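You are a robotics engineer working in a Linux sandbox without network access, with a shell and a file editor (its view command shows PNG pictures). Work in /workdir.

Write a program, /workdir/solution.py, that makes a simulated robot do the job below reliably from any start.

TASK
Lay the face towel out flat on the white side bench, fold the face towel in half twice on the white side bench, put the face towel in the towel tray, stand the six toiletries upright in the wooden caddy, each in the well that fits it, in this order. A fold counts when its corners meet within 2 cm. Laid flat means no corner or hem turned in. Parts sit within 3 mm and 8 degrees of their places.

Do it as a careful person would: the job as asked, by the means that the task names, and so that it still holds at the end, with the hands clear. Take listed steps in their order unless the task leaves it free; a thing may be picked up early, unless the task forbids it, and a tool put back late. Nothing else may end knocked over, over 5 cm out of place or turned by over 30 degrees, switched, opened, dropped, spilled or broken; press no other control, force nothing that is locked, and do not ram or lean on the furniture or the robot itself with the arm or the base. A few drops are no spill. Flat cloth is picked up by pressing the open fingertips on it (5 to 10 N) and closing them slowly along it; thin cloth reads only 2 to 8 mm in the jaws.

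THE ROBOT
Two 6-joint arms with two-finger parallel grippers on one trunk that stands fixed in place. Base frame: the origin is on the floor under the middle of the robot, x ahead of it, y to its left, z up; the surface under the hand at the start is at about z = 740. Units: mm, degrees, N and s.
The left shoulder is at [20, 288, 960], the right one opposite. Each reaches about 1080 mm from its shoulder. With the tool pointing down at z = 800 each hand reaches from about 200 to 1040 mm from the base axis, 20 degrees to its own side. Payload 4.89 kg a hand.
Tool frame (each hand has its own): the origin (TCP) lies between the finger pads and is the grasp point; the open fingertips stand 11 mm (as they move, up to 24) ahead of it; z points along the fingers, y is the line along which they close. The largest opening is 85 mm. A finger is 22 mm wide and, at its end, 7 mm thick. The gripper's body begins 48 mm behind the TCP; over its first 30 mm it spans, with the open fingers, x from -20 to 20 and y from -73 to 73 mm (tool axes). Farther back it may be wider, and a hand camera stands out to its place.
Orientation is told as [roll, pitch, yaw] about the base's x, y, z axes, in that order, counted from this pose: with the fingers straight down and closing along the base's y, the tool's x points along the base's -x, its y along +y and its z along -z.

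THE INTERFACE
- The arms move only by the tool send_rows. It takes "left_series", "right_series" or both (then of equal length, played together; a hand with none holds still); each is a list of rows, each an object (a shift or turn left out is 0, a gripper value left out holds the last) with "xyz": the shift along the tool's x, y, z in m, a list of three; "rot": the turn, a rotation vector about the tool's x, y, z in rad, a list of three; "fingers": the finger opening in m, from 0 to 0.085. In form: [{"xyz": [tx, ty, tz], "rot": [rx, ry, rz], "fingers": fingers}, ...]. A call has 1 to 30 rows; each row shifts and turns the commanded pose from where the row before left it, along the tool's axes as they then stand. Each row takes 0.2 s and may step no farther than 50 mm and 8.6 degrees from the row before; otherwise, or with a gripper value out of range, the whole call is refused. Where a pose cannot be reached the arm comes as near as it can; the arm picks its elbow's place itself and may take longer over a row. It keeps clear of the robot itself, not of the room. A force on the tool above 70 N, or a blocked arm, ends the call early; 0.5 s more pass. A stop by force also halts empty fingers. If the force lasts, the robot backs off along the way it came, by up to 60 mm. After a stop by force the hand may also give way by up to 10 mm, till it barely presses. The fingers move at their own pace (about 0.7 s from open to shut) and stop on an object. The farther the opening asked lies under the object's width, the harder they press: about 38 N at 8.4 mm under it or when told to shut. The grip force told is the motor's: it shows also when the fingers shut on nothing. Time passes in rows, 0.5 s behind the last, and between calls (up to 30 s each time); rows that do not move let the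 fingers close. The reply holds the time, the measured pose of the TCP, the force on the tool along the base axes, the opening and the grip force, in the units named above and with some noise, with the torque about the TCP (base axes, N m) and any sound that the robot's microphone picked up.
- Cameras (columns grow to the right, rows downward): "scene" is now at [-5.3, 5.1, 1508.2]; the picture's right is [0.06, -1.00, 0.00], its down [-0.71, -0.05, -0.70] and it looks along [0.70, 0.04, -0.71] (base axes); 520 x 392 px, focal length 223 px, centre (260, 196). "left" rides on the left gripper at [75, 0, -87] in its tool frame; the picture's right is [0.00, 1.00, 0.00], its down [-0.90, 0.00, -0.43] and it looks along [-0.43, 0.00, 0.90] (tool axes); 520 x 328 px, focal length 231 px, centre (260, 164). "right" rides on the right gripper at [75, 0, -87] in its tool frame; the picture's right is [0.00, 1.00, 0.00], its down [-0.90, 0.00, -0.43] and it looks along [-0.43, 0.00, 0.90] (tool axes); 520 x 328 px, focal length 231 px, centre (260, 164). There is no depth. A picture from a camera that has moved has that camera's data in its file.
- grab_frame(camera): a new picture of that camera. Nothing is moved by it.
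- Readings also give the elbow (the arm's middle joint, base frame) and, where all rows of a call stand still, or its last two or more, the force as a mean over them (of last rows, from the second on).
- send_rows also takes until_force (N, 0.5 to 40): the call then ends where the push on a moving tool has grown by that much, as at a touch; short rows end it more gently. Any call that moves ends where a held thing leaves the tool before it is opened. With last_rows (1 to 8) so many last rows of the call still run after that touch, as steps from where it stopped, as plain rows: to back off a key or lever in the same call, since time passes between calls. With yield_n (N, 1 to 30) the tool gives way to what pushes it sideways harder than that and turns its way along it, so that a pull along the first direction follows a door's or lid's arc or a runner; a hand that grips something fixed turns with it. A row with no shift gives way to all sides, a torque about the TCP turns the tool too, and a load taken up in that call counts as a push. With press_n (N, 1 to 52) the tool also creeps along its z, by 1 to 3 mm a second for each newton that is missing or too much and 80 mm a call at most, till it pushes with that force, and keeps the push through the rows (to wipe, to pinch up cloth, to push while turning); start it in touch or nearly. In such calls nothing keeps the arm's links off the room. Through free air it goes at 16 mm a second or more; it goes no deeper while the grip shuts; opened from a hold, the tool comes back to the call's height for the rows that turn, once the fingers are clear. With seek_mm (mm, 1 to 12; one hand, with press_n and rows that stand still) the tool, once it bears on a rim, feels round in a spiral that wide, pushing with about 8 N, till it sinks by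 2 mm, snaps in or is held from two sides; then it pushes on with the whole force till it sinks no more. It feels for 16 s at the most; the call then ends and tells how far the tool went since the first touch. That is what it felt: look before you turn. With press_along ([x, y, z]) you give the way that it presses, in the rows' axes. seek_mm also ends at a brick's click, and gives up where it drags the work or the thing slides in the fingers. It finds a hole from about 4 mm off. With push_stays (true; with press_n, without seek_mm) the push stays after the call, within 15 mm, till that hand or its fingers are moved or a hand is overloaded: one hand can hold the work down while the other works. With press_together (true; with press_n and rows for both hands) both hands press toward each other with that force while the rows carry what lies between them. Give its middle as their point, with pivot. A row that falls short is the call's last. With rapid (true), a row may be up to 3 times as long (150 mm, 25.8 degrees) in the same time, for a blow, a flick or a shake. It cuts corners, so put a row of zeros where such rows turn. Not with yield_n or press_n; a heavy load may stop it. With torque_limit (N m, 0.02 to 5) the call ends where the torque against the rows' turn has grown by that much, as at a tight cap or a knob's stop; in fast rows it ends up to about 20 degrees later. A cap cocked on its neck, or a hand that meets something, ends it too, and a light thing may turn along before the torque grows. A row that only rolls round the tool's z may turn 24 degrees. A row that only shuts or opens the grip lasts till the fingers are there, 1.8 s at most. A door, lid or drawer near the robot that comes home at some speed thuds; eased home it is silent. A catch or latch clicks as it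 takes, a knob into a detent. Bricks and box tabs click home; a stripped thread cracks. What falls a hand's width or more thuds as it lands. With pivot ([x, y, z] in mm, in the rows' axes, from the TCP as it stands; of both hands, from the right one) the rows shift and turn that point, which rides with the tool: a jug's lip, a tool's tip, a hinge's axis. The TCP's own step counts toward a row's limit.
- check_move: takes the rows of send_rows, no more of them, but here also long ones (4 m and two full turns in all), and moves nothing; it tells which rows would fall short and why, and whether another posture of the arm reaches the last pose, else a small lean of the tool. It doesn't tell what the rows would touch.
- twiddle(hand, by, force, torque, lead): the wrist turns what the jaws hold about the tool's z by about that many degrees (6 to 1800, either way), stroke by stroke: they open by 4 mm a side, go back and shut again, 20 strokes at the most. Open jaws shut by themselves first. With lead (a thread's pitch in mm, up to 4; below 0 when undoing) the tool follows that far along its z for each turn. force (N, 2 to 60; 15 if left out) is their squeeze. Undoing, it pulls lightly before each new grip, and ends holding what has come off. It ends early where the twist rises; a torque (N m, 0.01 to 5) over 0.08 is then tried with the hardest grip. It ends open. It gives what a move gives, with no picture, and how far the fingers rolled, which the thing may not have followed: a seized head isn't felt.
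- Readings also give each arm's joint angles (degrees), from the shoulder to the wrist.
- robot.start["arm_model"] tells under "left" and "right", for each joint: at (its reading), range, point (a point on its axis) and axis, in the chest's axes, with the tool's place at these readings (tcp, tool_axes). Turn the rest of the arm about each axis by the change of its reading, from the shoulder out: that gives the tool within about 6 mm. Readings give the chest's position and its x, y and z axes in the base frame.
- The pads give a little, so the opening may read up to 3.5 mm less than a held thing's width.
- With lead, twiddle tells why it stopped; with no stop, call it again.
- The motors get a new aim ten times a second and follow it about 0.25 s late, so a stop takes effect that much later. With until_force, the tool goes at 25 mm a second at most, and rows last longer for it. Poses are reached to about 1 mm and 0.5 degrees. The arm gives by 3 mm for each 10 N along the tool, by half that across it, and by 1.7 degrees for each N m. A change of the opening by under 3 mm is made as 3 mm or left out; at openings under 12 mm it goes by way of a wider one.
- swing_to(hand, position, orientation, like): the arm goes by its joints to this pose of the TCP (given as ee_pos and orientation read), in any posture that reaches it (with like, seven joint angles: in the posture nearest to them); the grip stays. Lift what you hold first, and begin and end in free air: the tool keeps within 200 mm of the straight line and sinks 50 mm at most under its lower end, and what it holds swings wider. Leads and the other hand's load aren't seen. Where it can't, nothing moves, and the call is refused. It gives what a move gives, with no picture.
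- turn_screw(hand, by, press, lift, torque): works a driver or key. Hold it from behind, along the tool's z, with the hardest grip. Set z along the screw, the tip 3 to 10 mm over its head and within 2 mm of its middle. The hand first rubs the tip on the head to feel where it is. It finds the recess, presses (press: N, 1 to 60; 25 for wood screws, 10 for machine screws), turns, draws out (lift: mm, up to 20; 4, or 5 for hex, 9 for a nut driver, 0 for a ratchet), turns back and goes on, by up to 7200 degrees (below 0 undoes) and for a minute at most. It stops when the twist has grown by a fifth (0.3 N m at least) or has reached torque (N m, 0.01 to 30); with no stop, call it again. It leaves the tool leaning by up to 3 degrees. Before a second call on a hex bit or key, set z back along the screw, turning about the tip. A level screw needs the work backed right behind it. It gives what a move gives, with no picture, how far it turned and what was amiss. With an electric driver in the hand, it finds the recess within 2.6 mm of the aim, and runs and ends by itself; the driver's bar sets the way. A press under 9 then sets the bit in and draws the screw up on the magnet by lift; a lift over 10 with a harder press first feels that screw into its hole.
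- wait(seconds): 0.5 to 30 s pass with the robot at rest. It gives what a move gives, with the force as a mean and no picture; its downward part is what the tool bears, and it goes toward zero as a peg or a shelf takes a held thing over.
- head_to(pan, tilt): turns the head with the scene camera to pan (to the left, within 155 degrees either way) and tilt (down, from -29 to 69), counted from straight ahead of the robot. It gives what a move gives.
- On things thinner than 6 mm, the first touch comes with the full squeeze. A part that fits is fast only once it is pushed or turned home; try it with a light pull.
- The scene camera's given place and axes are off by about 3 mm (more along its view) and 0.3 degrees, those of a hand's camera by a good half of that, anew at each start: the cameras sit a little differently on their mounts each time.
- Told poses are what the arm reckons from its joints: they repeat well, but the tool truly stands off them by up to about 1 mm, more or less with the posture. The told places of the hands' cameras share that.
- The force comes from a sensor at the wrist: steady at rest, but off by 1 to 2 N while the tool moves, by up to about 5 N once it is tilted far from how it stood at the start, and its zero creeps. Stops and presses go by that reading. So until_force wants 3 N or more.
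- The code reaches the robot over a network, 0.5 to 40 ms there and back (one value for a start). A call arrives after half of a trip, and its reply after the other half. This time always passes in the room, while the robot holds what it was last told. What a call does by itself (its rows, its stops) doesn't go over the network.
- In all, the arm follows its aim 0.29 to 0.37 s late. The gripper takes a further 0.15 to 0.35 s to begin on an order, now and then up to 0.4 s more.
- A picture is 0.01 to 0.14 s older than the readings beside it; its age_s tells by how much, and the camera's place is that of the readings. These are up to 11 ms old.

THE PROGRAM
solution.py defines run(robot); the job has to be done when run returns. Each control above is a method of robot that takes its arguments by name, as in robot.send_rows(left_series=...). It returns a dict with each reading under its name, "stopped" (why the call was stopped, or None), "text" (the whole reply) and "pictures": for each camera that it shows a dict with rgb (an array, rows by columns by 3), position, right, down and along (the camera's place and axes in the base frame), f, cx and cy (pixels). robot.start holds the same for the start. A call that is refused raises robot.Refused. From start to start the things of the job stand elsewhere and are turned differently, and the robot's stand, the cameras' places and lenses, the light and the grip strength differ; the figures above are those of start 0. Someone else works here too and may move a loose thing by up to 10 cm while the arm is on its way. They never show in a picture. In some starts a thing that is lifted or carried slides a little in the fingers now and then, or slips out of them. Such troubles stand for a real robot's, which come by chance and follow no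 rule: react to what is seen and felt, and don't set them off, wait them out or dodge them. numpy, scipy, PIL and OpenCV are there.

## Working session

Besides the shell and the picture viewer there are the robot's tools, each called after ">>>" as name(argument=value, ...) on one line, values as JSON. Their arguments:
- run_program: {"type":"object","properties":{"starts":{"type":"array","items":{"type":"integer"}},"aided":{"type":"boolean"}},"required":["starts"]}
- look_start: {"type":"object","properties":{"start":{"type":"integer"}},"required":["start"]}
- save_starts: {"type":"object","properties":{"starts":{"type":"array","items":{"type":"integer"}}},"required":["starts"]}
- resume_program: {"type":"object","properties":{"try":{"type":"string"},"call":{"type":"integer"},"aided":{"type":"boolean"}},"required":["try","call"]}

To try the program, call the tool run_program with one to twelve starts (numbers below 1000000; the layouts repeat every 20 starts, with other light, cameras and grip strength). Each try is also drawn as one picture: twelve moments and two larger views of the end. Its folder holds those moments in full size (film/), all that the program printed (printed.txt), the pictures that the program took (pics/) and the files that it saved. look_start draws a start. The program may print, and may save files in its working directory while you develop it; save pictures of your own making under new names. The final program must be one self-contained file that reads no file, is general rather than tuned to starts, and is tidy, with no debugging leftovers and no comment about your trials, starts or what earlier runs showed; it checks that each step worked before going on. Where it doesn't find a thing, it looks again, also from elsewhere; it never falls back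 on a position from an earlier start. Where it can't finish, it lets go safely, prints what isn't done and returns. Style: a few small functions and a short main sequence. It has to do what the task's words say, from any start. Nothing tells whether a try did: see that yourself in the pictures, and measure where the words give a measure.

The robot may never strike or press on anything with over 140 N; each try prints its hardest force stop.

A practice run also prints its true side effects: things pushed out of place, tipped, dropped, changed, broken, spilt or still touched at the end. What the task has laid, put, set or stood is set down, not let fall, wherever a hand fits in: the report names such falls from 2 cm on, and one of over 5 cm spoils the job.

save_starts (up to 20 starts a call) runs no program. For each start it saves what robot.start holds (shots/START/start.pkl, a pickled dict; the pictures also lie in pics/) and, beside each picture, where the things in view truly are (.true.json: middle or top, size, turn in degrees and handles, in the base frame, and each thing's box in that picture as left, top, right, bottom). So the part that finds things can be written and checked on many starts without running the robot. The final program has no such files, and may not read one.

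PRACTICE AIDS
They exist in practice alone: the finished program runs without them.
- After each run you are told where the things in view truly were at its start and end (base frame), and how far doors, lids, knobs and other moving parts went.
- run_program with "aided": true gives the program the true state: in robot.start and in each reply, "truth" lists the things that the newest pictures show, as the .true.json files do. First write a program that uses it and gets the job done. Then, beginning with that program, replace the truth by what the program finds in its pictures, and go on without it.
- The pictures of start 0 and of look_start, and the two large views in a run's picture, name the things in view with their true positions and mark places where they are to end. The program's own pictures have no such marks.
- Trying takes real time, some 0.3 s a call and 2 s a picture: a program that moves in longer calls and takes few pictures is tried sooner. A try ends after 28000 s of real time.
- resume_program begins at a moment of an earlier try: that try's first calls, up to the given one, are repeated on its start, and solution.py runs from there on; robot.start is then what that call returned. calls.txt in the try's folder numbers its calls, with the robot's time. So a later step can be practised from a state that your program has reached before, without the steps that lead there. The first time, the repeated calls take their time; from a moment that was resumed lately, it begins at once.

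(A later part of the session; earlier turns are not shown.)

```bash
cd /workdir; cat src/s6_toiletries.py; cat dev/build.sh dev/m_toil.py dev/m_fold.py dev/dbg.py dev/ed.py dev/lg.sh
```

```text
# ---------------------------------------------------------------- the toiletries

WELL_FLOOR = 9.0
WELL_DEPTH = 13.0

# A thing in the jaws: its yaw from the tool's, its base in the camera's frame, how well that
# explained the picture, its body in tool axes, and whether it was lying when it was taken.
Held = namedtuple('Held', 'name width twist base score load lay')


def seat(rig, name):
    """The pose of a toiletry standing in its well."""
    caddy = rig.things['caddy']
    return upright(placed([*TOILETRIES[name].well, 0], caddy), TOP + WELL_FLOOR, caddy[5])


def grasp_pose(name, rest, width, pitch, yaw):
    """The tool's pose that holds a standing thing just above the depth of a well, or a lying one by its middle."""
    under = 9 * np.cos(np.radians(pitch)) + 11 * abs(np.sin(np.radians(pitch)))
    if lies(rest):
        point = placed([0, 0, max(0.47 * TOILETRIES[name].size[2], 21)], rest)
    else:
        point = placed([0, 0, under + (28 if name == 'toner bottle' else 19)], rest)
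    pose = upright(point, max(point[2], TOP + 3 + under), yaw, pitch)
    pose[:3] -= tool_axes(pose)[:, 2] * (tip_lead(width) - 9)
    return pose


def best_grasp(rig, name, rest, width, pitch, yaws, spare):
    """The yaw with the most room to hold a thing here with the jaws this much wider, as (room, pose)."""
    points = hand_points(width + spare)
    poses = [grasp_pose(name, rest, width, pitch, yaw) for yaw in yaws]
    rooms = [min(ease(rig, 'right', p, points, [name]), reach_left('right', shifted(p, up=80)) + 5, 9)
             - abs(p[5]) / 100 for p in poses]
    return max(rooms), poses[int(np.argmax(rooms))]


def standing_yaws(name, rest, width):
    """The yaws of the tool that shut it across this width of a standing thing."""
    model = TOILETRIES[name]
    if not model.symmetry:
        return np.arange(-150, 151, 15)
    return wrap(rest[5] + 90 * (width > model.size[1] + 9) + np.arange(0, 360, model.symmetry))


def plan(rig, name):
    """How to take a toiletry, as (room, width, pose): so that it can go into its well, or else be stood up."""
    rest, sizes, options = rig.things[name], TOILETRIES[name].size, []
    if lies(rest):
        width, axis = sizes[0] if rest[3] else sizes[1], heading(turn(rest)[:, 2])
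        for pitch, flips in ((55, [0]), (-35, [180]), (0, [0, 180])):
            room, pick = best_grasp(rig, name, rest, width, pitch, wrap(axis + np.array(flips)), 14)
            options.append((room - 3 * (pitch == 0), width, pick))
    else:
        well = seat(rig, name)
        for width, pitch in itertools.product(set(sizes[:2]), (0, -8, 8, -16, 16, -24, 24, -32, 32)):
            room, pick = best_grasp(rig, name, rest, width, pitch, standing_yaws(name, rest, width), 14)
            room = min(room, best_grasp(rig, name, well, width, pitch, standing_yaws(name, well, width), 8)[0])
            options.append((room - abs(pitch) / 8 - (width > sizes[1]), width, pick))
    return max(options, key=lambda option: option[0])


def best_order(rig, loose):
    """The order of the loose toiletries that leaves the hand the most room at its tightest step."""
    @functools.lru_cache(None)
    def search(left):
        scene = copy.copy(rig)
        scene.things = {**rig.things, **{name: seat(rig, name) for name in loose if name not in left}}
        best = (-np.inf, ()) if left else (4, ())
        for name in left:
            room = plan(scene, name)[0] if best[0] < 4 else -np.inf
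            if room > best[0]:
                later, order = search(tuple(other for other in left if other != name))
                best = max(best, (min(room, later), (name, *order)))
        return best
    loose = sorted(loose, key=lambda name: not lies(rig.things[name]))
    trace('order', search(tuple(loose)), search.cache_info().currsize)  #dbg
    return search(tuple(loose))[1]


def move_caddy(rig, pose, seated):
    rig.things['caddy'] = pose
    rig.things.update({name: seat(rig, name) for name in seated})


def toiletry_bodies(rig, leave_out=None):
    return [body(name, pose) for name, pose in rig.things.items() if name in TOILETRIES and name != leave_out]


def in_well(rig, view, name):
    """Whether a toiletry is seen standing in its well, by those of its colours that differ from the wood."""
    well, hits = seat(rig, name), []
    view = view.without([b for b in toiletry_bodies(rig, name) if gap(b.mean(0), view.eye) < gap(well, view.eye)])
    for colour, shape in near_first(view, TOILETRIES[name].parts, well):
        points = placed(np.maximum(shape, [-99, -99, WELL_DEPTH]), well)
        if colour != 'gold':
            hits += list(view.mask(colour)[view.paint(np.zeros_like(view.hidden), points) > view.hidden])
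        view = view.without([points])
    trace('inwell', name, len(hits), sum(hits) / max(len(hits), 60), item_truth(rig, name))  #dbg
    return sum(hits) > 0.4 * max(len(hits), 60)


def look_round(rig, seated, held=None):
    """Renews the caddy and the loose toiletries from where the right hand is, and notes those seen in their wells."""
    rig.rest()
    tool = rig.pose('right')
    view = rig.look('right').without([held.load @ tool_axes(tool).T + tool[:3]] if held else [])
    loose = [name for name in TOILETRIES if name not in [*seated, held and held.name]]
    update(rig, [view], loose)
    update(rig, [view.without(toiletry_bodies(rig))], ['caddy'], forget=not held)
    if 'caddy' in rig.things:
        seated += [name for name in loose if (name not in rig.things or gap(rig.things[name], seat(rig, name)) < 15)
                   and in_well(rig, view, name)]
        move_caddy(rig, rig.things['caddy'], seated)


def holding(rig, held):
    return abs(rig.width('right') - held.width) < 2


def release(rig, opening):
    rig.grip(['right'], opening)
    rig.move({'right': [shifted(rig.pose('right'), up=75)]}, step=25)


def take_hold(rig, name, width):
    """Shuts the jaws on a thing and sees just how it sits in them; None if they missed it."""
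    rig.grip(['right'], 0)
    trace('gripped', name, rig.width('right'))  #dbg
    if abs(rig.width('right') - width + 0.5) > 3:
        return None
    rig.rest()
    view, tool, rest = rig.look('right'), rig.pose('right'), rig.things.pop(name)
    twist = 90 * round((rest[5] - tool[5]) / 90)
    pose, agreed = fit([view], TOILETRIES[name].parts, np.r_[rest[:5], tool[5] + twist], (0, 1))
    score = agreed * match(view, TOILETRIES[name].parts, pose, 1)[1]
    trace('held', name, (pose[:3] - tool[:3]) @ tool_axes(tool), agreed, score, pose[:2] - rest[:2])  #dbg
    return Held(name, rig.width('right'), twist, view.axes @ (pose[:3] - view.eye), score,
                (body(name, pose) - tool[:3]) @ tool_axes(tool), lies(rest))


def pick_up(rig, name, seated):
    """Looks at a toiletry from close above and grips it, if it is still where it was and there is room."""
    room, width, pick = plan(rig, name)
    before = rig.things[name]
    trace('plan', name, room, width, pick)  #dbg
    arrived = travel(rig, 'right', shifted(pick, up=75), width + 14)
    look_round(rig, seated)
    if not arrived or 'caddy' not in rig.things or abs(rig.things.get(name, np.inf) - before).max() > 8:
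        return None
    pick = grasp_pose(name, rig.things[name], width, pick[4], pick[5] + rig.things[name][5] - before[5])
    if ease(rig, 'right', pick, hand_points(width + 14), [name]) < min(room - 3, 3):
        return None
    held = rig.move({'right': [shifted(pick, up=75), pick]}, step=5, until_force=6) and take_hold(rig, name, width)
    if not held:
        release(rig, width + 14)
    return held


def carry(rig, held, goal):
    """Takes the held thing over a goal and lowers it there by feel; tells whether it is still in the jaws."""
    if travel(rig, 'right', shifted(goal, up=SLIDE + 5), load=held.load):
        rig.move({'right': [goal]}, step=5, until_force=5)
    rig.rest()
    return holding(rig, held)


def see_held(rig, held, view):
    """The pose of the held thing, also if it has slid down in the fingers; None if it cannot be made out."""
    base, parts = view.eye + held.base @ view.axes, TOILETRIES[held.name].parts
    pose, options = upright(base, base[2], rig.pose('right')[5] + held.twist), []
    for slide in range(0, 25, 3):
        seen, agreed = fit([view], parts, shifted(pose, up=-slide), (0, 1, 2) if slide else (2,))
        options.append((agreed * match(view, parts, seen, 1)[1] / held.score - 0.15 * (slide > 0), seen))
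    score, seen = max(options, key=lambda option: option[0])
    trace('hover', held.name, rig.width('right') - held.width, seen[:3] - base, score, options[0][0])  #dbg
    return seen if score > 0.35 else None


def lower_into_well(rig, goal):
    """Lowers the held thing by feel, at the goal and just beside it; tells whether it reached the well's floor."""
    for aside in ((0, 0), (1, 0), (-1, 0), (0, 1), (0, -1)):
        aim = shifted(goal, 1.2 * turn(goal)[:2, :2] @ aside)
        for _ in range(2):
            rig.move({'right': [shifted(aim, up=WELL_DEPTH + 4)]}, step=5, until_force=5)
            if gap(rig.pose('right'), aim) < 0.5:
                break
        rig.move({'right': [shifted(aim, up=-1.5)]}, step=2.5, until_force=4)
        trace('lowered', aside, rig.pose('right')[:3] - aim[:3], rig.force('right'))  #dbg
        if rig.pose('right')[2] < goal[2] + 5:
            return True
    return False


def put_in_well(rig, held, seated):
    """Carries the held thing to its well, lines it up by sight and lowers it; tells whether it went in."""
    name, pitch = held.name, rig.pose('right')[4]
    for _ in range(4):
        well = seat(rig, name)
        yaws = standing_yaws(name, well, held.width)
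        hover = shifted(best_grasp(rig, name, well, held.width, pitch, yaws, 8)[1], up=WELL_DEPTH + 14)
        if not carry(rig, held, hover):
            return False
        view = rig.look('right')
        base = see_held(rig, held, view)
        if base is None:
            return False
        caddy, agreed = fit([view.without([body(name, base), *toiletry_bodies(rig)])], MODELS['caddy'].parts,
                            rig.things['caddy'], spans=(10, 7, 4, 3, 2, 2))
        trace('caddy', caddy - rig.things['caddy'], agreed)  #dbg
        if agreed < 0.7:
            rig.move({'right': [within_reach('right', shifted(hover, up=110))]}, step=25)
            look_round(rig, seated, held)
            continue
        move_caddy(rig, caddy, seated)
        well = seat(rig, name)
        twist = wrap(well[5] - base[5], 90) if TOILETRIES[name].symmetry else 0
        if gap(well, base) < 8 and lower_into_well(rig, rig.pose('right') + np.r_[well[:3] - base[:3], 0, 0, twist]):
            return True
    return False


def free_spot(rig):
    """A place in the middle of the bench with room all round for the right hand."""
    spots = {(x, y): placed([x, y, 0], rig.bench) for x in range(-120, 61, 30) for y in range(-150, 101, 50)}
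    return spots[max(spots, key=lambda local: -np.hypot(*local) / 20 + min(
        clearance(rig, spots[local][None]), reach_left('right', upright(spots[local], 800)) + 30, 130))]


def set_aside(rig, held):
    """Sets the held thing down on a free place, to take it afresh; one that lay is stood up if the tool is aslant."""
    pitch, spot = rig.pose('right')[4], free_spot(rig)
    pitch -= 90 * np.sign(pitch) * (held.lay and abs(pitch) > 20)
    goals = [upright(spot, 0, yaw, pitch) for yaw in (-90, 90)]
    goals = [shifted(goal, up=TOP - (held.load @ tool_axes(goal)[2]).min()) for goal in goals]
    goal = max(goals, key=lambda pose: min(ease(rig, 'right', pose, hand_points(85)), 30)
               - abs(pose[5] - rig.pose('right')[5]) / 100)
    if carry(rig, held, shifted(goal, up=SLIDE)):
        rig.move({'right': [shifted(goal, up=-3)]}, step=3, until_force=4)
    trace('aside', rig.pose('right') - goal, rig.width('right'))  #dbg


def find_missing(rig, seated):
    """Looks over the bench and into the caddy for whatever is not known."""
    survey(rig, ['caddy', *(name for name in TOILETRIES if name not in seated)])
    park(rig, 'left')
    if 'caddy' in rig.things and not all(name in rig.things for name in TOILETRIES):
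        travel(rig, 'right', overlook('right', rig.things['caddy'], 900), 85)
        look_round(rig, seated)


def fill_caddy(rig):
    """Stands the toiletries in their wells, looking for them again whenever one is not where it was."""
    seated = []
    for attempt in range(30):
        if attempt == 0 or not all(name in rig.things for name in ['caddy', *TOILETRIES]):
            find_missing(rig, seated)
        loose = [name for name in TOILETRIES if name in rig.things and name not in seated]
        if not loose or 'caddy' not in rig.things:
            break
        if 'right' not in rig.lens_offset:
            calibrate(rig, 'right', 'caddy')
        held = pick_up(rig, best_order(rig, loose)[0], seated)
        if held:
            if (held.lay or not put_in_well(rig, held, seated)) and holding(rig, held):
                set_aside(rig, held)
            release(rig, held.width + 8)
            look_round(rig, seated)
    if len(seated) < len(TOILETRIES):
        raise Stuck('not in the caddy: ' + ', '.join(name for name in TOILETRIES if name not in seated))


#!/bin/bash
# build.sh [main.py]   : development build with tracing;  build.sh final : stripped build
cd /workdir
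if [ "$1" = final ]; then cat src/s[0-9]*.py | grep -v '#dbg$' > solution.py
else cat src/s[0-9]*.py dev/dbg.py ${1:+dev/$1} > solution.py; fi
python3 -m py_compile solution.py && wc -l solution.py
def CYCLE(*a): return False
def pick():
    import os
    for k in range(999):
        try: os.mkdir('/tmp/variant_%d' % k); return k
        except FileExistsError: pass
LOOP = [None]
def free_spot(rig):
    spots = [placed([x, y, 0], rig.bench) for x in range(-150, 131, 25) for y in range(-400, 101, 25)]
    return max(spots, key=lambda spot: min(clearance(rig, spot[None]), reach_left('right', upright(spot, 800)) + 30, 130, 20 - cv2.pointPolygonTest(LOOP[0], tuple(spot[:2]), True)))
def lay_down(rig, name, rng):
    rest = rig.things[name]; width = TOILETRIES[name].size[0]
    room, pick = best_grasp(rig, name, rest, width, -32, standing_yaws(name, rest, width), 14)
    if room < 3: return False
    travel(rig, 'right', shifted(pick, up=75), width + 14); look_round(rig, [])
    if name not in rig.things: return False
    pick = grasp_pose(name, rig.things[name], width, -32, pick[5] + rig.things[name][5] - rest[5])
    rig.move({'right': [shifted(pick, up=75), pick]}, step=5, until_force=6)
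    held = take_hold(rig, name, width)
    if held:
        for _ in range(300):
            spot = placed([rng.uniform(-170, 150), rng.uniform(-430, 0), 0], rig.bench)
            goal = upright(spot, 0, rng.uniform(-150, 150), 58); goal[2] = TOP - (held.load @ tool_axes(goal)[2]).min() + 3
            if ease(rig, 'right', goal, np.vstack([hand_points(70), held.load])) > 12 and reach_left('right', shifted(goal, up=100)) > 5 and cv2.pointPolygonTest(LOOP[0], tuple(spot[:2]), True) < -70: break
        else: trace('nowhere'); set_aside(rig, held); release(rig, width + 8); return False
        if carry(rig, held, shifted(goal, up=20)): rig.move({'right': [goal]}, step=3, until_force=4)
    release(rig, width + 8); look_round(rig, []); trace('LAID', name, rig.things.get(name), item_truth(rig, name))
    return True
def run(robot):
    rig = Rig(robot); K = pick(); rng = np.random.default_rng(K)
    locate_bench(rig)
    survey(rig, list(MODELS))
    LOOP[0] = outline(rig.look('left'))[0].astype(np.float32)
    park(rig, 'left'); n = 0
    for name in np.roll(list(TOILETRIES), -2 * K):
        if n < 2: n += lay_down(rig, str(name), rng)
    trace('BEGIN')
    try:
        fill_caddy(rig)
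    except Stuck as e:
        print(e)
def run(robot):
    rig = Rig(robot)
    locate_bench(rig)
    survey(rig, list(MODELS))
    calibrate(rig, 'left', 'tray')
    try:
        put_towel_away(rig)
        see_towel(rig, rig.things['tray'][:2]); trace('stage', 'home', 'home')
    except Stuck as e:
        print(e)
def CYCLE(rig, shape):
    if rig.now['clock'] > 1100 and shape != 'stowed': raise Stuck('enough')
    return rig.now['clock'] < 400
import pickle, time, os
_T0 = time.time(); _LOG = open('log.txt', 'w'); _N = [0]; _RIG = [None]
def _fmt(a):
    if isinstance(a, dict): return ' '.join(k[0] + _fmt(v) for k, v in a.items())
    if isinstance(a, (np.ndarray, list, tuple)): return '[' + ','.join(_fmt(x) for x in a) + ']'
    if isinstance(a, (float, np.floating)): return ('%.2f' if abs(a) < 1 else '%.1f' if abs(a) < 100 else '%.0f') % a
    return str(a)
def trace(*a):
    r = _RIG[0]; print('%d/%d' % (r.now['clock'] if r else 0, time.time() - _T0), *[_fmt(x) for x in a], file=_LOG, flush=True)
def keep(rig, cam, pic, offset):
    _RIG[0] = rig
    pickle.dump({'pic': pic, 'offset': offset, 'bench': rig.bench, 'things': rig.things, 'truth': getattr(rig, 'truth', None), 'last': {k: v for k, v in rig.now.items() if k not in ('pictures', 'arm_model')}}, open('look_%03d_%s.pkl' % (_N[0], cam), 'wb'))
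    trace('look', _N[0], cam); _N[0] += 1
def truth(rig):
    t = getattr(rig, 'truth', None) or []
    t = t.get('things', t) if isinstance(t, dict) else t
    t = next((x for x in t if x['name'] == 'face towel'), None)
    return t and str((t['own_corners'], t['lies_open'], t['top_z'])).replace('.0', '').replace(' ', '')
TRUE = {'toner bottle': 'toner bottle', 'face oil bottle': 'face oil', 'mask brush': 'mask brush', 'mask jar': 'mask jar', 'wrapped face soap': 'face soap', 'balm stick': 'balm stick', 'wooden caddy': 'caddy', 'towel tray': 'tray'}
def from_truth(rig):
    t = rig.truth; t = t.get('things', t) if isinstance(t, dict) else t
    for x in t:
        c = x.get('centre') or x.get('top')
        if x['name'] in TRUE: rig.things[TRUE[x['name']]] = upright(c, yaw=x['yaw'])
        if x['name'] == 'white side bench': rig.bench = upright(c)
        if x['name'] == 'pink pyjama shorts': rig.bench = upright((round((c[0] + 126) / 50) * 50 - 2.5, c[1] + 606))
def resumed(robot):
    rig = Rig(robot); rig.rest(); _RIG[0] = rig
    for cam in ('scene', 'left', 'right'): rig.look(cam); from_truth(rig)
    return rig
def note(rig, text, cam='right'):
    rig.look(cam); trace('NOTE', _N[0] - 1, text, truth(rig), rig.pose('left'), rig.width('left'))

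def item_truth(rig, name):
    t = getattr(rig, 'truth', None) or []
    t = t.get('things', t) if isinstance(t, dict) else t
    return next((str([x['centre'], x['yaw']]).replace('.0', '').replace(' ', '') for x in t if TRUE.get(x['name']) == name and 'centre' in x), None)
def sub(p, *pairs):
    p='/workdir/src/'+p; s=open(p).read()
    for a,b in pairs:
        assert s.count(a)==1,(p,a,s.count(a)); s=s.replace(a,b)
    open(p,'w').write(s)
def redef(p, name, text):
    """replace a top-level def"""
    import re
    p='/workdir/src/'+p; s=open(p).read()
    m=re.search(r'^def %s\(.*?(?=^\S|\Z)'%name, s, re.S|re.M) if False else None
    a=s.index('def %s('%name); m=re.search(r'\n\n\n(?=\S)|\n*\Z', s[a:]); b=a+m.start()
    s=s[:a]+text.strip('\n')+s[b:] if text.strip() else s[:a]+s[b:].lstrip('\n')
    open(p,'w').write(s)
#!/bin/bash
# lg.sh run [from] [to] : compact log between robot times
awk -F'[/ ]' -v a=${2:-0} -v b=${3:-99999} '$1>=a && $1<=b' /workdir/runs/$1/log.txt | grep -v 'None\]$' | sed -E 's/stopped in row ([0-9]+) \(([a-z]+) hand\): (.{22}).* ([lr]\[[-0-9.,]*\] [lr]\[)/STOP\1 \3 \4/; s/,0\.00/,0/g; s/\/[0-9]+ / /' | cut -c1-140
```

```bash
cd /workdir; cat src/s4_towel.py
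```

```text
# ---------------------------------------------------------------- seeing the towel

TOWEL = 315.0
SPACING = 2.0

# The outline from above and from the side, the four straight sides that fit it, and how far it strays from them.
Sight = namedtuple('Sight', 'loop aslant corners stray')


def outline(view, z=TOP + 5):
    """The towel's outline, anticlockwise in even steps, and whether all of it is in sight."""
    share = cv2.resize(view.towel(), None, fx=3, fy=3)
    patch = cv2.morphologyEx((share > 0.5).astype(np.uint8), cv2.MORPH_CLOSE, np.ones((9, 9)))
    contours = cv2.findContours(patch, cv2.RETR_EXTERNAL, cv2.CHAIN_APPROX_NONE)[0]
    contour = max(contours, key=cv2.contourArea, default=None)
    if contour is None or cv2.contourArea(contour) < 5000:
        return None, False
    pixels = (gaussian_filter1d(contour[:, 0].astype(float), 2, axis=0, mode='wrap') - 1) / 3
    loop = view.ground(pixels, z)
    run = np.r_[0, np.cumsum(np.linalg.norm(np.diff(loop, axis=0), axis=1))]
    cut_off = sample(cv2.dilate(view.hidden, np.ones((5, 5))), (pixels + 0.02 * (pixels - view.middle))[None], 1) > 0
    return np.stack([np.interp(np.arange(0, run[-1], SPACING), run, c) for c in loop.T], 1), not cut_off.any()


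def overlook(hand, spot, height):
    """A pose in reach from which the spot lies in the middle of the hand camera's free view."""
    for pitch in range(10, -31, -4):
        pose = upright(spot, height, 0, pitch)
        eye, ray = np.array([[75, 0, -87], [-0.22, 0, 1]]) @ tool_axes(pose).T
        pose[:2] -= (eye + ray * (TOP - height - eye[2]) / ray[2])[:2]
        if reach_left(hand, pose) > 5:
            break
    return pose


def see_towel(rig, near):
    """The towel's outline as the left hand sees it from above and the right hand from the side."""
    for height in (1090, 1090, 1130, 1170):
        left = overlook('left', near, height)
        rig.move({'left': [left], 'right': [overlook('right', [near[0], left[1] - 320], height)]}, width=85)
        rig.rest()
        above = rig.look('left')
        loop, whole = outline(above)
        trace('towel', whole, truth(rig))  #dbg
        centred = whole and gap(loop.mean(0), near) < 55
        near = rig.bench[:2] if loop is None else loop.mean(0)
        if centred:
            break
    if loop is None:
        raise Stuck('the towel is not on the bench')
    beside = rig.look('right')
    update(rig, [above, beside], MODELS, forget=False)
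    aslant = outline(beside)[0]
    return Sight(loop, loop if aslant is None else aslant, *four_corners(loop))


def bends(loop, arm):
    """How far the outline turns outward at each of its points, between chords of this length."""
    count = int(arm / SPACING)
    return wrap(heading((np.roll(loop, -count, 0) - loop).T) - heading((loop - np.roll(loop, count, 0)).T))


def tips(loop):
    """The indices of the outline's corners and tips."""
    bend = bends(loop, 10) + bends(loop, 24)
    return np.nonzero((bend == maximum_filter1d(bend, 21, mode='wrap')) & (bend > 85))[0]


def stretch_of(loop, first, last):
    return np.roll(loop, -first, 0)[:(last - first) % len(loop) + 1]


def sag(edge):
    """How far a stretch of outline strays from its chord."""
    along = unit(edge[-1] - edge[0])
    return abs((edge - edge[0]) @ [-along[1], along[0]]).max()


def four_corners(loop):
    """The corners of the four straight sides that fit the outline, and how far the outline strays from them."""
    box = cv2.boxPoints(cv2.minAreaRect(loop.astype(np.float32)))
    marks = sorted(int(np.argmin(np.linalg.norm(loop - corner, axis=1))) for corner in box)
    lines = []
    for first, last in zip(marks, np.roll(marks, -1)):
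        side = stretch_of(loop, first, last)
        if len(side) < 20:
            return box, np.inf
        lines.append(cv2.fitLine(side[6:-6].astype(np.float32), cv2.DIST_HUBER, 0, 0.01, 0.01)[:, 0])
    corners = np.array([a[2:] + a[:2] * np.linalg.solve(np.c_[a[:2], -b[:2]] + 1e-9, b[2:] - a[2:])[0]
                        for a, b in zip(np.roll(lines, 1, 0), lines)], np.float32)
    return corners.astype(float), max(abs(cv2.pointPolygonTest(corners, tuple(point), True)) for point in loop)


def sides(corners):
    return np.linalg.norm(np.roll(corners, -1, 0) - corners, axis=1)


def side_facing(corners, way):
    """The corners in anticlockwise order, beginning with the two ends of the side that faces this way."""
    middles = (corners + np.roll(corners, -1, 0)) / 2
    return np.roll(corners, -int(np.argmax(middles @ way)), 0)


def shape_of(rig, sight):
    """Whether the towel lies neatly, as 'flat', 'strip', 'stack' or 'stowed' in the tray; else None."""
    lengths, half = sides(side_facing(sight.corners, [1, 0])), TOWEL / 2
    tray = rig.things['tray']
    inside = abs((sight.loop - tray[:2]) @ turn(tray)[:2, :2]).max(1) < MODELS['tray'].size[0] / 2 - 4
    trace('shape', lengths, sight.stray, inside.mean())  #dbg
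    shapes = {'stowed': (half, half + 3)} if inside.any() else {
        'flat': (TOWEL, TOWEL), 'strip': (TOWEL + 6, half), 'stack': (half + 5, half + 4)}
    neat = sight.stray < 10 and inside.all() == inside.any()
    return next((shape for shape, size in shapes.items() if neat and abs(lengths - size * 2).max() < 12), None)


# ---------------------------------------------------------------- handling cloth

# point: on the cloth's edge; along: the way the edge runs toward the other hand; inward: into the cloth.
Edge = namedtuple('Edge', 'point along inward')
# depth: how far inside the edge the inner finger presses; tilt: the most that the tool leans to bring the outer
# finger down to the bench; least: what the jaws read with all these layers in them.
Pinch = namedtuple('Pinch', 'layers opening depth force tilt least')
HEM = Pinch(1, 44, 32, 6, 3, 1.5)
DOUBLE = Pinch(2, 48, 38, 6, 20, 5)
STACK = Pinch(4, 72, 58, 10, 27, 12)
TOP_LAYER = Pinch(1, 38, 52, 6, 0, 1.5)


def firmer(pinch, misses):
    """The pinch with more cloth under it and more force, after it has missed."""
    more = min(misses, 2)
    return pinch._replace(opening=pinch.opening + 6 * more, depth=pinch.depth + 6 * more, force=pinch.force + 1.5 * more)


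def crossing(corners, share, skew=0.0):
    """The edge at this share of the first side, and the distance from it to the opposite side."""
    point = corners[0] + share * (corners[1] - corners[0])
    across = corners[3] + (share + skew) * (corners[2] - corners[3]) - point
    inward = unit(across)
    return Edge(point, np.array([inward[1], -inward[0]]), inward), np.linalg.norm(across)


def pinch_pose(hand, edge, yaw, pinch, z=TOP + 3, width=None):
    """The pose with the inner fingertip on the cloth at z, tilted so that the outer one comes down to the bench."""
    width = width or pinch.opening
    tilt = min(np.arcsin(2.5 * pinch.layers / (width + 7)), np.radians(pinch.tilt))
    middle = edge.point + edge.inward * (pinch.depth - width / 2 * np.cos(tilt))
    homeward = edge.along * np.sign(edge.along @ ([60, 420 * SIDE[hand]] - middle))
    return tips_at(hand, middle, z - width / 2 * np.sin(tilt), yaw, -np.degrees(tilt) * edge.inward, width,
                   10 * homeward + 2.5 * edge.inward)


def cloth_yaws(rig, hand, edge, pinch, later=lambda yaw: []):
    """Both yaws of the tool that can pinch an edge, each with its room there and at later poses, as (room, yaw)."""
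    points = hand_points(pinch.opening)
    return [(min(15, *(ease(rig, hand, pose, points) for pose in [pinch_pose(hand, edge, yaw, pinch), *later(yaw)]))
             - abs(yaw + 45) / 100, yaw) for yaw in wrap(heading(edge.along) + np.array([0, 180]))]


def cloth_yaw(rig, hand, edge, pinch):
    return max(cloth_yaws(rig, hand, edge, pinch))[1]


def holds(rig, hand, pinch):
    return pinch.least < rig.width(hand) < 30


def edge_shift(view, edge, layers):
    """How far inside its expected place the towel's edge is seen, or None."""
    across = np.arange(-30, 25, 0.5)
    spots = edge.point + across[:, None] * edge.inward + np.arange(-8, 9, 2)[:, None, None] * edge.along
    pixels = view.pixels(np.dstack([spots, np.full(spots.shape[:2], TOP + 5.5 * layers)]))
    begins = np.argmax(sample(view.towel(), pixels) > 0.5, axis=1)
    clear = sample(view.hidden, pixels, 1)[np.arange(len(begins)), begins - 5] == 0
    found = across[begins[(begins > 5) & clear]]
    trace('edge', len(found), len(found) and np.median(found))  #dbg
    return np.median(found) if len(found) > 3 else None


def pinch_edge(rig, hand, edge, yaw, pinch, thickness):
    """Looks where the edge is, presses the fingertips on the cloth and closes them slowly along it."""
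    if not travel(rig, hand, pinch_pose(hand, edge, yaw, pinch, TOP + 70), pinch.opening):
        return False
    rig.rest()
    shift = edge_shift(rig.look(hand), edge, pinch.layers)
    if shift is None:
        return False
    edge = edge._replace(point=edge.point + shift * edge.inward)
    widths = np.linspace(pinch.opening, 4 * pinch.layers, 9)
    poses = [pinch_pose(hand, edge, yaw, pinch, TOP + thickness, width) for width in widths]
    if not rig.move({hand: [shifted(poses[0], up=15), poses[0]]}, step=20):
        return False
    closing = [{**rows_between(a, b, 1)[0], 'fingers': width / 1000} for a, b, width in zip(poses, poses[1:], widths[1:])]
    rig.send({hand: [{}] * (3 + thickness // 2) + closing
              + [{'fingers': 0, 'xyz': [0.001, 0, 0]}, {'xyz': [-0.001, 0, 0]}, {}]}, press_n=pinch.force)
    trace('pinched', hand, rig.width(hand), rig.pose(hand), rig.force(hand), rig.now['stopped'])  #dbg
    return holds(rig, hand, pinch)


def pinch_both(rig, edges, yaws, pinch, thickness):
    """Pinches the nearer edge, leans that hand out of the way, and pinches the other."""
    first, second = sorted(HANDS, key=lambda hand: edges[hand].point[0])
    rig.move({hand: [tips_at(hand, edges[hand].point + [0, 230 * SIDE[hand]], 910, yaws[hand])] for hand in HANDS})
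    if not pinch_edge(rig, first, edges[first], yaws[first], pinch, thickness):
        return False
    if gap(edges[first].point, edges[second].point) < 260:
        away = unit(unit(edges[first].point - edges[second].point) + [0, 0.5 * SIDE[first]])
        rig.move({first: [leaned(shifted(rig.pose(first), 10 * away, 5), 25 * away)]})
    return pinch_edge(rig, second, edges[second], yaws[second], pinch, thickness)


def let_go(rig, hands, onward, opening=50):
    """Pins the cloth with the trailing finger and opens the leading one, so that the edge unrolls forward."""
    series = {}
    for hand in hands:
        widths = np.linspace(min(rig.width(hand), opening), opening, 6)
        step = np.r_[onward, 0] @ tool_axes(rig.pose(hand)) * (widths[1] - widths[0]) / 2000
        series[hand] = [{}] * 3 + [{'fingers': width / 1000, 'xyz': step.tolist()} for width in widths[1:]] + [{}] * 2
    rig.send(series, press_n=3)
    rig.move({hand: [shifted(rig.pose(hand), up=up) for up in (25, 120)] for hand in hands}, step=25)


# ---------------------------------------------------------------- the tray

def see_tray(rig):
    for _ in range(2):
        rig.move({'left': [overlook('left', rig.things['tray'], 990)]}, width=85)
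        rig.rest()
        pose = find([rig.look('left')], 'tray', rig.bench, rig.things['tray'])
        if pose is not None:
            rig.things['tray'] = pose
            return pose
        survey(rig, ['tray'], forget=False)
    raise Stuck('the tray is not to be found')


def slide_tray(rig, goal):
    """Slides the tray along the bench by its near rim until it is seen at the goal."""
    def rim(pose, yaw):
        return tips_at('left', pose[:2] - 110.5 * toward(yaw), TOP + 12, yaw - 90)

    for _ in range(4):
        tray = see_tray(rig)
        yaw, twist = wrap(tray[5], 90), wrap(goal[5] - tray[5], 90)
        trace('tray', tray, goal)  #dbg
        if gap(tray, goal) < 8 and abs(twist) < 3:
            return
        start = rim(tray, yaw)
        if travel(rig, 'left', shifted(start, up=25), 22) and rig.move({'left': [start]}, step=5, until_force=6):
            rig.grip(['left'], 0)
            if rig.width('left') > 1 and rig.move({'left': [rim(goal, yaw + twist)]}, step=15):
                rig.things['tray'] = goal
            rig.grip(['left'], 16)
        rig.move({'left': [shifted(rig.pose('left'), up=80)]})
    raise Stuck('the tray does not slide')


def tray_spot(rig, end):
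    """A place for the tray at the bench's left end: at the back (1), out of the way, or at the front (-1)."""
    return upright(placed([end * (BENCH[0] / 2 - 125), BENCH[1] / 2 - 102, 0], rig.bench), yaw=rig.bench[5])


# ---------------------------------------------------------------- laying it flat

def free_place(rig):
    """The middle of the clearest place at the bench's front for the flat towel and the hands around it."""
    middles = np.linspace(-250, 300, 276)
    rooms = 30 - abs(middles) / 100
    for name, pose in rig.things.items():
        rim = placed(oblong(*MODELS[name].size[:2], 0, 1), pose)
        rim = (np.linspace(rim, np.roll(rim, 1, 0), 30).reshape(-1, 3) - rig.bench[:3]) @ turn(rig.bench)
        aside = abs(rim[:, 1] - middles[:, None]) - TOWEL / 2 - (55 if name in TOILETRIES else 25)
        rooms = np.minimum(rooms, np.maximum(aside, rim[:, 0] + BENCH[0] / 2 - TOWEL - 60).min(1))
    for hand in HANDS:
        far = [placed([TOWEL - BENCH[0] / 2, middle + TOWEL / 2 * SIDE[hand], 0], rig.bench) for middle in middles]
        rooms = np.minimum(rooms, [reach_left(hand, upright(xy, TOP + 30)) + 10 for xy in far])
    trace('place', rooms.max(), middles[rooms.argmax()])  #dbg
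    return placed([(TOWEL - BENCH[0]) / 2 + 12, middles[rooms.argmax()], 0], rig.bench)[:2]


def edge_at(loop, index, way):
    """The edge that leaves a tip of the outline forward (1) or backward (-1)."""
    along = unit(loop[(index + 20 * way) % len(loop)] - loop[(index + 2 * way) % len(loop)])
    return Edge(loop[(index + 7 * way) % len(loop)], along, way * np.array([-along[1], along[0]]))


def tip_pairs(loop, aslant):
    """Pairs of tips to lift the towel by, with their promise: low, sharp ones with a hem between rank first."""
    fine, coarse = bends(loop, 8), bends(loop, 24)
    worth = {}
    for k in tips(loop):
        parallax = np.linalg.norm(aslant - loop[k], axis=1).min()
        worth[k] = min(fine[k] / 55, 1) * min(coarse[k] / 85, 1) / (1 + (parallax / 20) ** 2)
    for first, last in itertools.permutations(worth, 2):
        between, length = stretch_of(loop, first, last), gap(loop[first], loop[last])
        if len(between) <= len(loop) / 2 and length > 140:
            hem = np.exp(-(sag(between) / 25) ** 2 - ((length - TOWEL) / 40) ** 2)
            promise = (worth[first] + worth[last]) * (2 * hem + (1 if length < TOWEL + 20 else 0.5))
            promise -= between[:, 0].mean() / 1000
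            yield promise, (edge_at(loop, first, 1), edge_at(loop, last, -1))


def straightening(edges, hand):
    """The turn of a hand that brings its edge in line with the other hand, and both across the bench."""
    chord = heading(edges['right'].point - edges['left'].point)
    return wrap(-90 - chord) + wrap(chord + 90 - 90 * SIDE[hand] - heading(edges[hand].along))


def between_hands(edges, yaws):
    """The room between the two grippers, cameras and all, while the towel hangs from them."""
    widths = [(hand_points(10) @ tool_axes(upright((0, 0), yaw=yaws[hand] + straightening(edges, hand)))[1]
               * -SIDE[hand]).max() for hand in HANDS]
    return gap(edges['left'].point, edges['right'].point) - 12 - sum(widths)


def plan_lift(rig, pair, place):
    """Shares two edges between the hands and chooses their yaws, as (room, edges, yaws)."""
    options = []
    ends = {hand: place + [TOWEL / 2 - 28, (TOWEL / 2 - 15) * SIDE[hand]] for hand in HANDS}
    for edges in (dict(zip(HANDS, pair)), dict(zip(HANDS, pair[::-1]))):
        across = unit(edges['left'].point - edges['right'].point)[1]
        for choice in itertools.product(*(cloth_yaws(rig, hand, edges[hand], HEM, lambda yaw: [
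                tips_at(hand, ends[hand], TOP + 10, yaw + straightening(edges, hand))]) for hand in HANDS)):
            rooms, yaws = [room for room, _ in choice], {hand: yaw for hand, (_, yaw) in zip(HANDS, choice)}
            room = min(*rooms, between_hands(edges, yaws))
            if across > -0.6:
                options.append((room + 5 * across + sum(rooms) / 100, room, edges, yaws))
    trace('pair', *max(options, key=lambda option: option[0])[1::2])  #dbg
    return max(options, key=lambda option: option[0])[1:]


def hang_out(rig, edges, yaws, place):
    """Lifts the towel, turns it to hang across the bench and pulls its top edge straight."""
    start = {hand: rig.pose(hand) for hand in HANDS}
    chord = start['left'][:2] - start['right'][:2]
    middle, half = start['right'][:2] + chord / 2, np.linalg.norm(chord) / 2
    ways = {hand: [shifted(start[hand], up=60)] for hand in HANDS}
    for hand, share in itertools.product(HANDS, (0.25, 0.5, 0.75, 1)):
        spoke = toward(heading(chord) + share * wrap(90 - heading(chord)))
        xy = middle + share * (place - [60, 0] - middle) + SIDE[hand] * (half - 4) * spoke
        ways[hand].append(np.r_[xy, np.interp(share, (0, 0.5, 1), (830, 1040, 1095)), (1 - share) * start[hand][3:5],
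                                yaws[hand] + share * straightening(edges, hand)])
    if rig.move(ways) and all(holds(rig, hand, HEM) for hand in HANDS):
        rig.rest()
        rig.move({hand: [shifted(ways[hand][-1], [0, (TOWEL / 2 - half + 4) * SIDE[hand]])] for hand in HANDS},
                 step=5, until_force=4)
        trace('stretched', gap(rig.pose('left'), rig.pose('right')), rig.force('left'), rig.force('right'), rig.width('left'), rig.width('right'))  #dbg


def draw_over_edge(rig, place):
    """Lowers the hanging towel in front of the bench and draws it up over the edge; if it slips, just lays it down."""
    front, end = rig.bench[0] - BENCH[0] / 2, place[0] + TOWEL / 2 - 28
    half = gap(rig.pose('left'), rig.pose('right')) / 2 - 2
    path = [(front - 55, 1060), (front - 55, 790), (front + 145, 772), (end - 15, 770), (end, TOP + 10)]
    ways = {hand: [tips_at(hand, (x, place[1] + half * SIDE[hand]), z, rig.pose(hand)[5]) for x, z in path]
            for hand in HANDS}
    if not (all(holds(rig, hand, HEM) for hand in HANDS) and rig.move(ways)):
        rig.move({hand: way[-2:] for hand, way in ways.items()})


def spread(rig, sight, misses):
    """Hangs the towel out by two of its tips and lays it down again; tells whether it got hold of them."""
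    if gap(rig.things['tray'], tray_spot(rig, 1)) > 15:
        slide_tray(rig, tray_spot(rig, 1))
    place = free_place(rig)
    plans = [(promise, *plan_lift(rig, pair, place)) for promise, pair in tip_pairs(sight.loop, sight.aslant)]
    plans = sorted((plan for plan in plans if plan[1] > -3), key=lambda plan: -plan[0] - min(plan[1] - 5, 0) / 5)
    if not plans:
        return False
    edges, yaws = plans[misses // 2 % len(plans)][2:]
    taken = pinch_both(rig, edges, yaws, firmer(HEM, misses % 2 * 2), 21)
    if taken:
        hang_out(rig, edges, yaws, place)
        draw_over_edge(rig, place)
    let_go(rig, HANDS, [1, 0])
    return taken


def shake_out(rig, sight, misses):
    """Lifts the towel by a corner of its top layer, so that its folds fall open, and lays it along the front."""
    edge = edge_at(sight.loop, int(np.argmax(sight.loop @ toward(145 + 90 * (misses // 3)))), 1)
    pinch = firmer(TOP_LAYER, misses % 3)
    yaw = cloth_yaw(rig, 'left', edge, pinch)
    park(rig, 'right')
    taken = pinch_edge(rig, 'left', edge, yaw, pinch, 28)
    if taken:
        front = placed([100 - BENCH[0] / 2, 0, 0], rig.bench)[:2]
        way = [(edge.point, 900), (front, 1170), (front + [0, 40], 960), (front + [0, 230], TOP + 15)]
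        rig.move({'left': [tips_at('left', xy, z, yaw) for xy, z in way]}, step=35)
    let_go(rig, ['left'], -edge.inward)
    return taken


def lay_flat(rig, sight, folded):
    """Spreads the towel until it is seen flat; it is shaken out first if it is folded, or if spreading does not help."""
    rounds = misses = 0
    for _ in range(24):
        taken = (shake_out if folded else spread)(rig, sight, misses)
        sight = see_towel(rig, sight.loop.mean(0))
        trace('stage', shape_of(rig, sight), 0)  #dbg
        if shape_of(rig, sight) == 'flat':
            return sight
        rounds, misses = (rounds + 1, 0) if taken else (rounds, misses + 1)
        if taken if folded else rounds > 4 or misses > 3:
            folded, rounds, misses = not folded, 0, 0
    raise Stuck('the towel does not come to lie flat')
```

```bash
cd /workdir; cat src/s5_fold.py; ls runs | tail -30; cat dev/r7.py dev/r1.py dev/lib.py
```

```text
# ---------------------------------------------------------------- folding

# How far past the opposite edge a fold of one or two layers is laid, since it draws back when let go.
OVERSHOOT = {1: 12, 2: 8}


def fold_over(rig, crossings, yaws, pinch):
    """Carries pinched edges over in an arc, lays them by sight on the edges opposite and slips out."""
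    def at(hand, run, height, lean):
        edge = crossings[hand][0]
        return tips_at(hand, edge.point + run * edge.inward, TOP + height, yaws[hand], lean * edge.inward)

    ends = {hand: length - pinch.depth + OVERSHOOT[pinch.layers] for hand, (_, length) in crossings.items()}
    arc = [(0.17, 45, 0), (0.33, 103, 10), (0.54, 123, 25), (0.75, 88, 38), (0.9, 45, 45)]
    rig.move({hand: [at(hand, share * ends[hand], *rest) for share, *rest in arc] for hand in ends}, step=30)
    rig.rest()
    for hand, (edge, length) in crossings.items():
        opposite = Edge(edge.point + length * edge.inward, edge.along, -edge.inward)
        ends[hand] -= edge_shift(rig.look(hand), opposite, pinch.layers) or 0
    low = 11 + 9 * pinch.layers
    rig.move({hand: [at(hand, ends[hand], low, 45)] for hand in ends}, step=10)
    rig.look('scene'); trace('before', truth(rig), {h: at(h, ends[h], low, 45)[:3] + 24 * tool_axes(rig.pose(h))[:, 2] for h in ends}, [rig.width(h) for h in ends])  #dbg
    rig.grip(ends, 14 + 5 * pinch.layers)
    rig.move({hand: [at(hand, ends[hand] + pinch.depth + 15, low, 45)] for hand in ends}, step=8)
    rig.move({hand: [at(hand, ends[hand] + pinch.depth + 30, 140, 20)] for hand in ends})


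def fold_toward_front(rig, corners, misses):
    """Lays the far hem on the near one, a little to the left, as that layer is the inner one in the next fold."""
    corners, pinch = side_facing(corners, [1, 0]), firmer(HEM, misses)
    crossings = {'left': crossing(corners, 0.95, 0.014), 'right': crossing(corners, 0.05, 0.014)}
    edges = {hand: edge for hand, (edge, _) in crossings.items()}
    yaws = {hand: cloth_yaw(rig, hand, edges[hand], pinch) for hand in HANDS}
    taken = pinch_both(rig, edges, yaws, pinch, 9)
    if taken:
        fold_over(rig, crossings, yaws, pinch)
    else:
        let_go(rig, HANDS, -edges['left'].inward)
    return taken


def fold_toward_left(rig, corners, misses):
    """Lays the strip's right end on its left end."""
    (edge, length), pinch = crossing(side_facing(corners, [0, -1]), 0.48), firmer(DOUBLE, misses)
    yaw = cloth_yaw(rig, 'left', edge, pinch)
    park(rig, 'right')
    taken = pinch_edge(rig, 'left', edge, yaw, pinch, 15)
    if taken:
        fold_over(rig, {'left': (edge, length)}, {'left': yaw}, pinch)
    else:
        let_go(rig, ['left'], -edge.inward)
    return taken


def turn_round(rig, corners, misses):
    """Slides the folded towel round under the open fingertips, till its last crease faces the tray's front place."""
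    yaw = heading(crossing(side_facing(corners, [0, -1]), 0.5)[0].inward) - 180
    start = tips_at('left', corners.mean(0), TOP + 24, wrap(yaw), width=85)
    park(rig, 'right')
    if not (travel(rig, 'left', shifted(start, up=36), 85) and rig.move({'left': [start]}, step=15)):
        return False
    rig.send({'left': [{}] * 7}, press_n=6 + 2 * misses)
    goal, z = tray_spot(rig, -1)[:2] - [0, 234], rig.pose('left')[2]
    turned = rig.move({'left': [upright(goal, z, -90), upright(goal, z, 90)]}, step=15, press_n=6 + 2 * misses)
    rig.move({'left': [shifted(rig.pose('left'), up=80)]})
    return turned


def draw_into_tray(rig, corners, misses):
    """Sets the tray beside the folded towel and draws the towel in by the crease that holds all its layers."""
    (edge, length), pinch = crossing(side_facing(corners, [0, 1]), 0.5), firmer(STACK, misses)
    onward = -edge.inward
    park(rig, 'right')
    slide_tray(rig, tray_spot(rig, -1))
    yaw = cloth_yaw(rig, 'left', edge, pinch)
    taken = pinch_edge(rig, 'left', edge, yaw, pinch, 26)
    if taken:
        start = edge.point - (pinch.depth - 5) * onward
        end = rig.things['tray'][:2] + (length / 2 - pinch.depth + 12) * onward
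        way = [(start + 10 * onward, 28), (start + 50 * onward, 55), (end - 70 * onward, 50), (end - 15 * onward, 38), (end, 20)]
        rig.move({'left': [tips_at('left', xy, TOP + z, yaw) for xy, z in way]}, step=15)
    let_go(rig, ['left'], onward, 60)
    return taken


def fold_and_stow(rig, sight):
    """Goes through the steps from the flat towel on, as long as it is seen to have the shape that it should."""
    shape = 'flat'
    for step, result in ((fold_toward_front, 'strip'), (fold_toward_left, 'stack'), (turn_round, 'stack'),
                         (draw_into_tray, 'stowed')):
        for misses in range(3):
            taken = step(rig, sight.corners, misses)
            sight = see_towel(rig, sight.loop.mean(0))
            before, shape = shape, shape_of(rig, sight)
            trace('stage', shape, step.__name__, taken)  #dbg
            if taken or shape != before:
                break
        if not taken or shape != result:
            break
    return sight, taken and shape


def put_towel_away(rig):
    """Lays the towel flat, folds it and puts it in the tray; begins anew whenever a step has come out badly."""
    home = rig.things['tray']
    slide_tray(rig, tray_spot(rig, 1))
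    sight = see_towel(rig, rig.bench[:2])
    for attempt in range(8):
        sight = lay_flat(rig, sight, attempt > 0 and shape_of(rig, sight) != 'flat')
        sight, shape = fold_and_stow(rig, sight)
        if CYCLE(rig, shape): continue  #dbg
        if shape == 'stowed':
            return slide_tray(rig, home)
    raise Stuck('the towel is not folded in the tray')


032_start2
033_start2
034_start11
034_start12
034_start17
034_start3
034_start5
034_start8
035_start2
036_start2
037_start2
038_start2
039_start10
039_start13
039_start15
039_start16
039_start6
039_start7
040_start42
040_start48
040_start50
040_start61
040_start76
040_start97
041_start42
041_start48
041_start50
041_start61
041_start76
041_start97
from r2 import *
INV={v:k for k,v in NM.items()}
ims=[]
for run,nh,n,name in hovers('040*'):
    v=look(run,n)
    if v.d['last']['right_gripper_width']<5: continue
    parts,base,ag=held_of(run,nh,name)
    b=v.eye+base@v.axes; pose=upright(b,b[2],v.tool['right'][5])
    t=tr(v.d,INV.get(name,name)); h=TOILETRIES[name].size[2]
    t0=tr(look(run,nh).d,INV.get(name,name))
    err=(np.array(t['centre'])-[0,0,h/2]-b)@turn(pose)
    opts=[fit([v],parts,shifted(pose,up=-s),(2,)) for s in range(0,30,4)]
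    sc=[a*match(v,parts,p,1)[1] for p,a in opts]; k=int(np.argmax(sc))
    if abs(err[2])>1.2 or t.get('tilt',0)>0 or opts[k][1]<0.6 or abs(opts[k][0][2]-b[2])>1:
        print(run[9:],n,name[-5:],'pitch %.0f'%v.tool['right'][4],'true err',err,'tilt',t.get('tilt'),'fit z %.1f ag %.2f (held %.2f) sc %.2f'%(opts[k][0][2]-b[2],opts[k][1],ag,sc[k]),'| k0 %.1f %.2f'%(opts[0][0][2]-b[2],sc[0]))
        if opts[k][1]<0.7: ims.append(overlay(v,parts,opts[k][0],70,2,'%s %d'%(run[9:],n)))
mont(ims[:15],'/workdir/v/m.png',5,1)
from lib import *
import re
def hovers(glb):
    for r in sorted(glob.glob('/workdir/runs/'+glb)):
        run=r.split('/')[-1]; n=None; first=False
        for l in open(r+'/log.txt'):
            w=l.split()
            if w[1]=='look': n=int(w[2])
            if w[1]=='held': first=True; nh=n
            if w[1]=='hover' and first:
                first=False; yield run,nh,n,' '.join(w[2:4])
def tr(d,name):
    t=d['truth']; t=t.get('things',t) if isinstance(t,dict) else t
    return next((x for x in t if x['name']==name),None)
if __name__=='__main__':
    H=list(hovers('040*')); print(len(H))
    seen=set(); ims=[]
    for run,nh,n,name in H:
        if (run,name) in seen: continue
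        seen.add((run,name)); print(run,nh,n,name)
        v=look(run,n); im=v.rgb[...,::-1].copy(); cv2.putText(im,'%s %d %s'%(run[9:],n,name),(3,12),0,.45,(0,0,255)); ims.append(im)
    mont(ims[:12],'/workdir/v/m.png',3,1)
import glob, pickle, sys, time
def trace(*a): pass
for f in sorted(glob.glob('/workdir/src/s[0-9]*.py')): exec(compile(open(f).read(), f, 'exec'))
from layouts import layout, ITEMS as NAMES
from mont import mont
np.set_printoptions(precision=1, suppress=True, linewidth=200)
def load(f): return pickle.load(open(f, 'rb'))
def view_of(d, bench=None):
    v = View(d['pic'], bench); v.rgb = d['pic']['rgb']; l = d['last']
    for h in HANDS: v.hide_hand(np.r_[l[h + '_ee_pos'], l[h + '_orientation']], l[h + '_gripper_width'])
    return v
def overlay(v, parts, pose, half=45, k=3, text=''):
    c = np.round(v.pixels(placed(np.vstack([p[1] for p in parts]).mean(0), pose))).astype(int)
    M = np.array([[k, 0, -k * (c[0] - half)], [0, k, -k * (c[1] - half)]], float)
    im = cv2.warpAffine(v.rgb[..., ::-1], M, (2 * half * k, 2 * half * k), flags=cv2.INTER_CUBIC)
    P, N = edges(v, parts, pose, v.hidden)
    for u in v.pixels(placed(P, pose)):
        q = np.round(M @ [*u, 1]).astype(int)
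        if 0 <= q[0] < im.shape[1] and 0 <= q[1] < im.shape[0]: im[q[1], q[0]] = (0, 0, 255)
    cv2.putText(im, text, (2, 12), 0, .42, (255, 0, 0)); return im
def look(run, n):
    d = load(glob.glob(f'/workdir/runs/{run}/look_{n:03d}*')[0]); v = view_of(d, d.get('bench')); v.calibrated = d.get('offset') is not None; v.eye = v.eye + (d['offset'] if v.calibrated else 0); v.d = d
    v.tool = {h: np.r_[d['last'][h + '_ee_pos'], d['last'][h + '_orientation']] for h in HANDS}; return v
def draw(v, items, k=2):
    im = cv2.resize(v.rgb[..., ::-1], None, fx=k, fy=k, interpolation=cv2.INTER_CUBIC)
    for parts, pose in items:
        P, N = edges(v, parts, pose, v.hidden)
        for u in v.pixels(placed(P, pose)): cv2.circle(im, tuple(np.round((u + .5) * k - .5).astype(int).tolist()), 0, (0, 0, 255), -1)
    return im
def topdown(v, c, half=220, k=1.0, z=745):
    n = int(2 * half * k); a = (half - (np.arange(n) + .5) / k)
    grid = np.stack(np.meshgrid(c[0] + a, c[1] + a, [z], indexing='ij'), -1)[:, :, 0]
    px = v.pixels(grid).astype(np.float32)
    im = cv2.remap(np.ascontiguousarray(v.rgb[..., ::-1]), px[..., 0], px[..., 1], cv2.INTER_CUBIC)
    to = lambda p: (int((half - (p[1] - c[1])) * k), int((half - (p[0] - c[0])) * k))
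    return im, to
```

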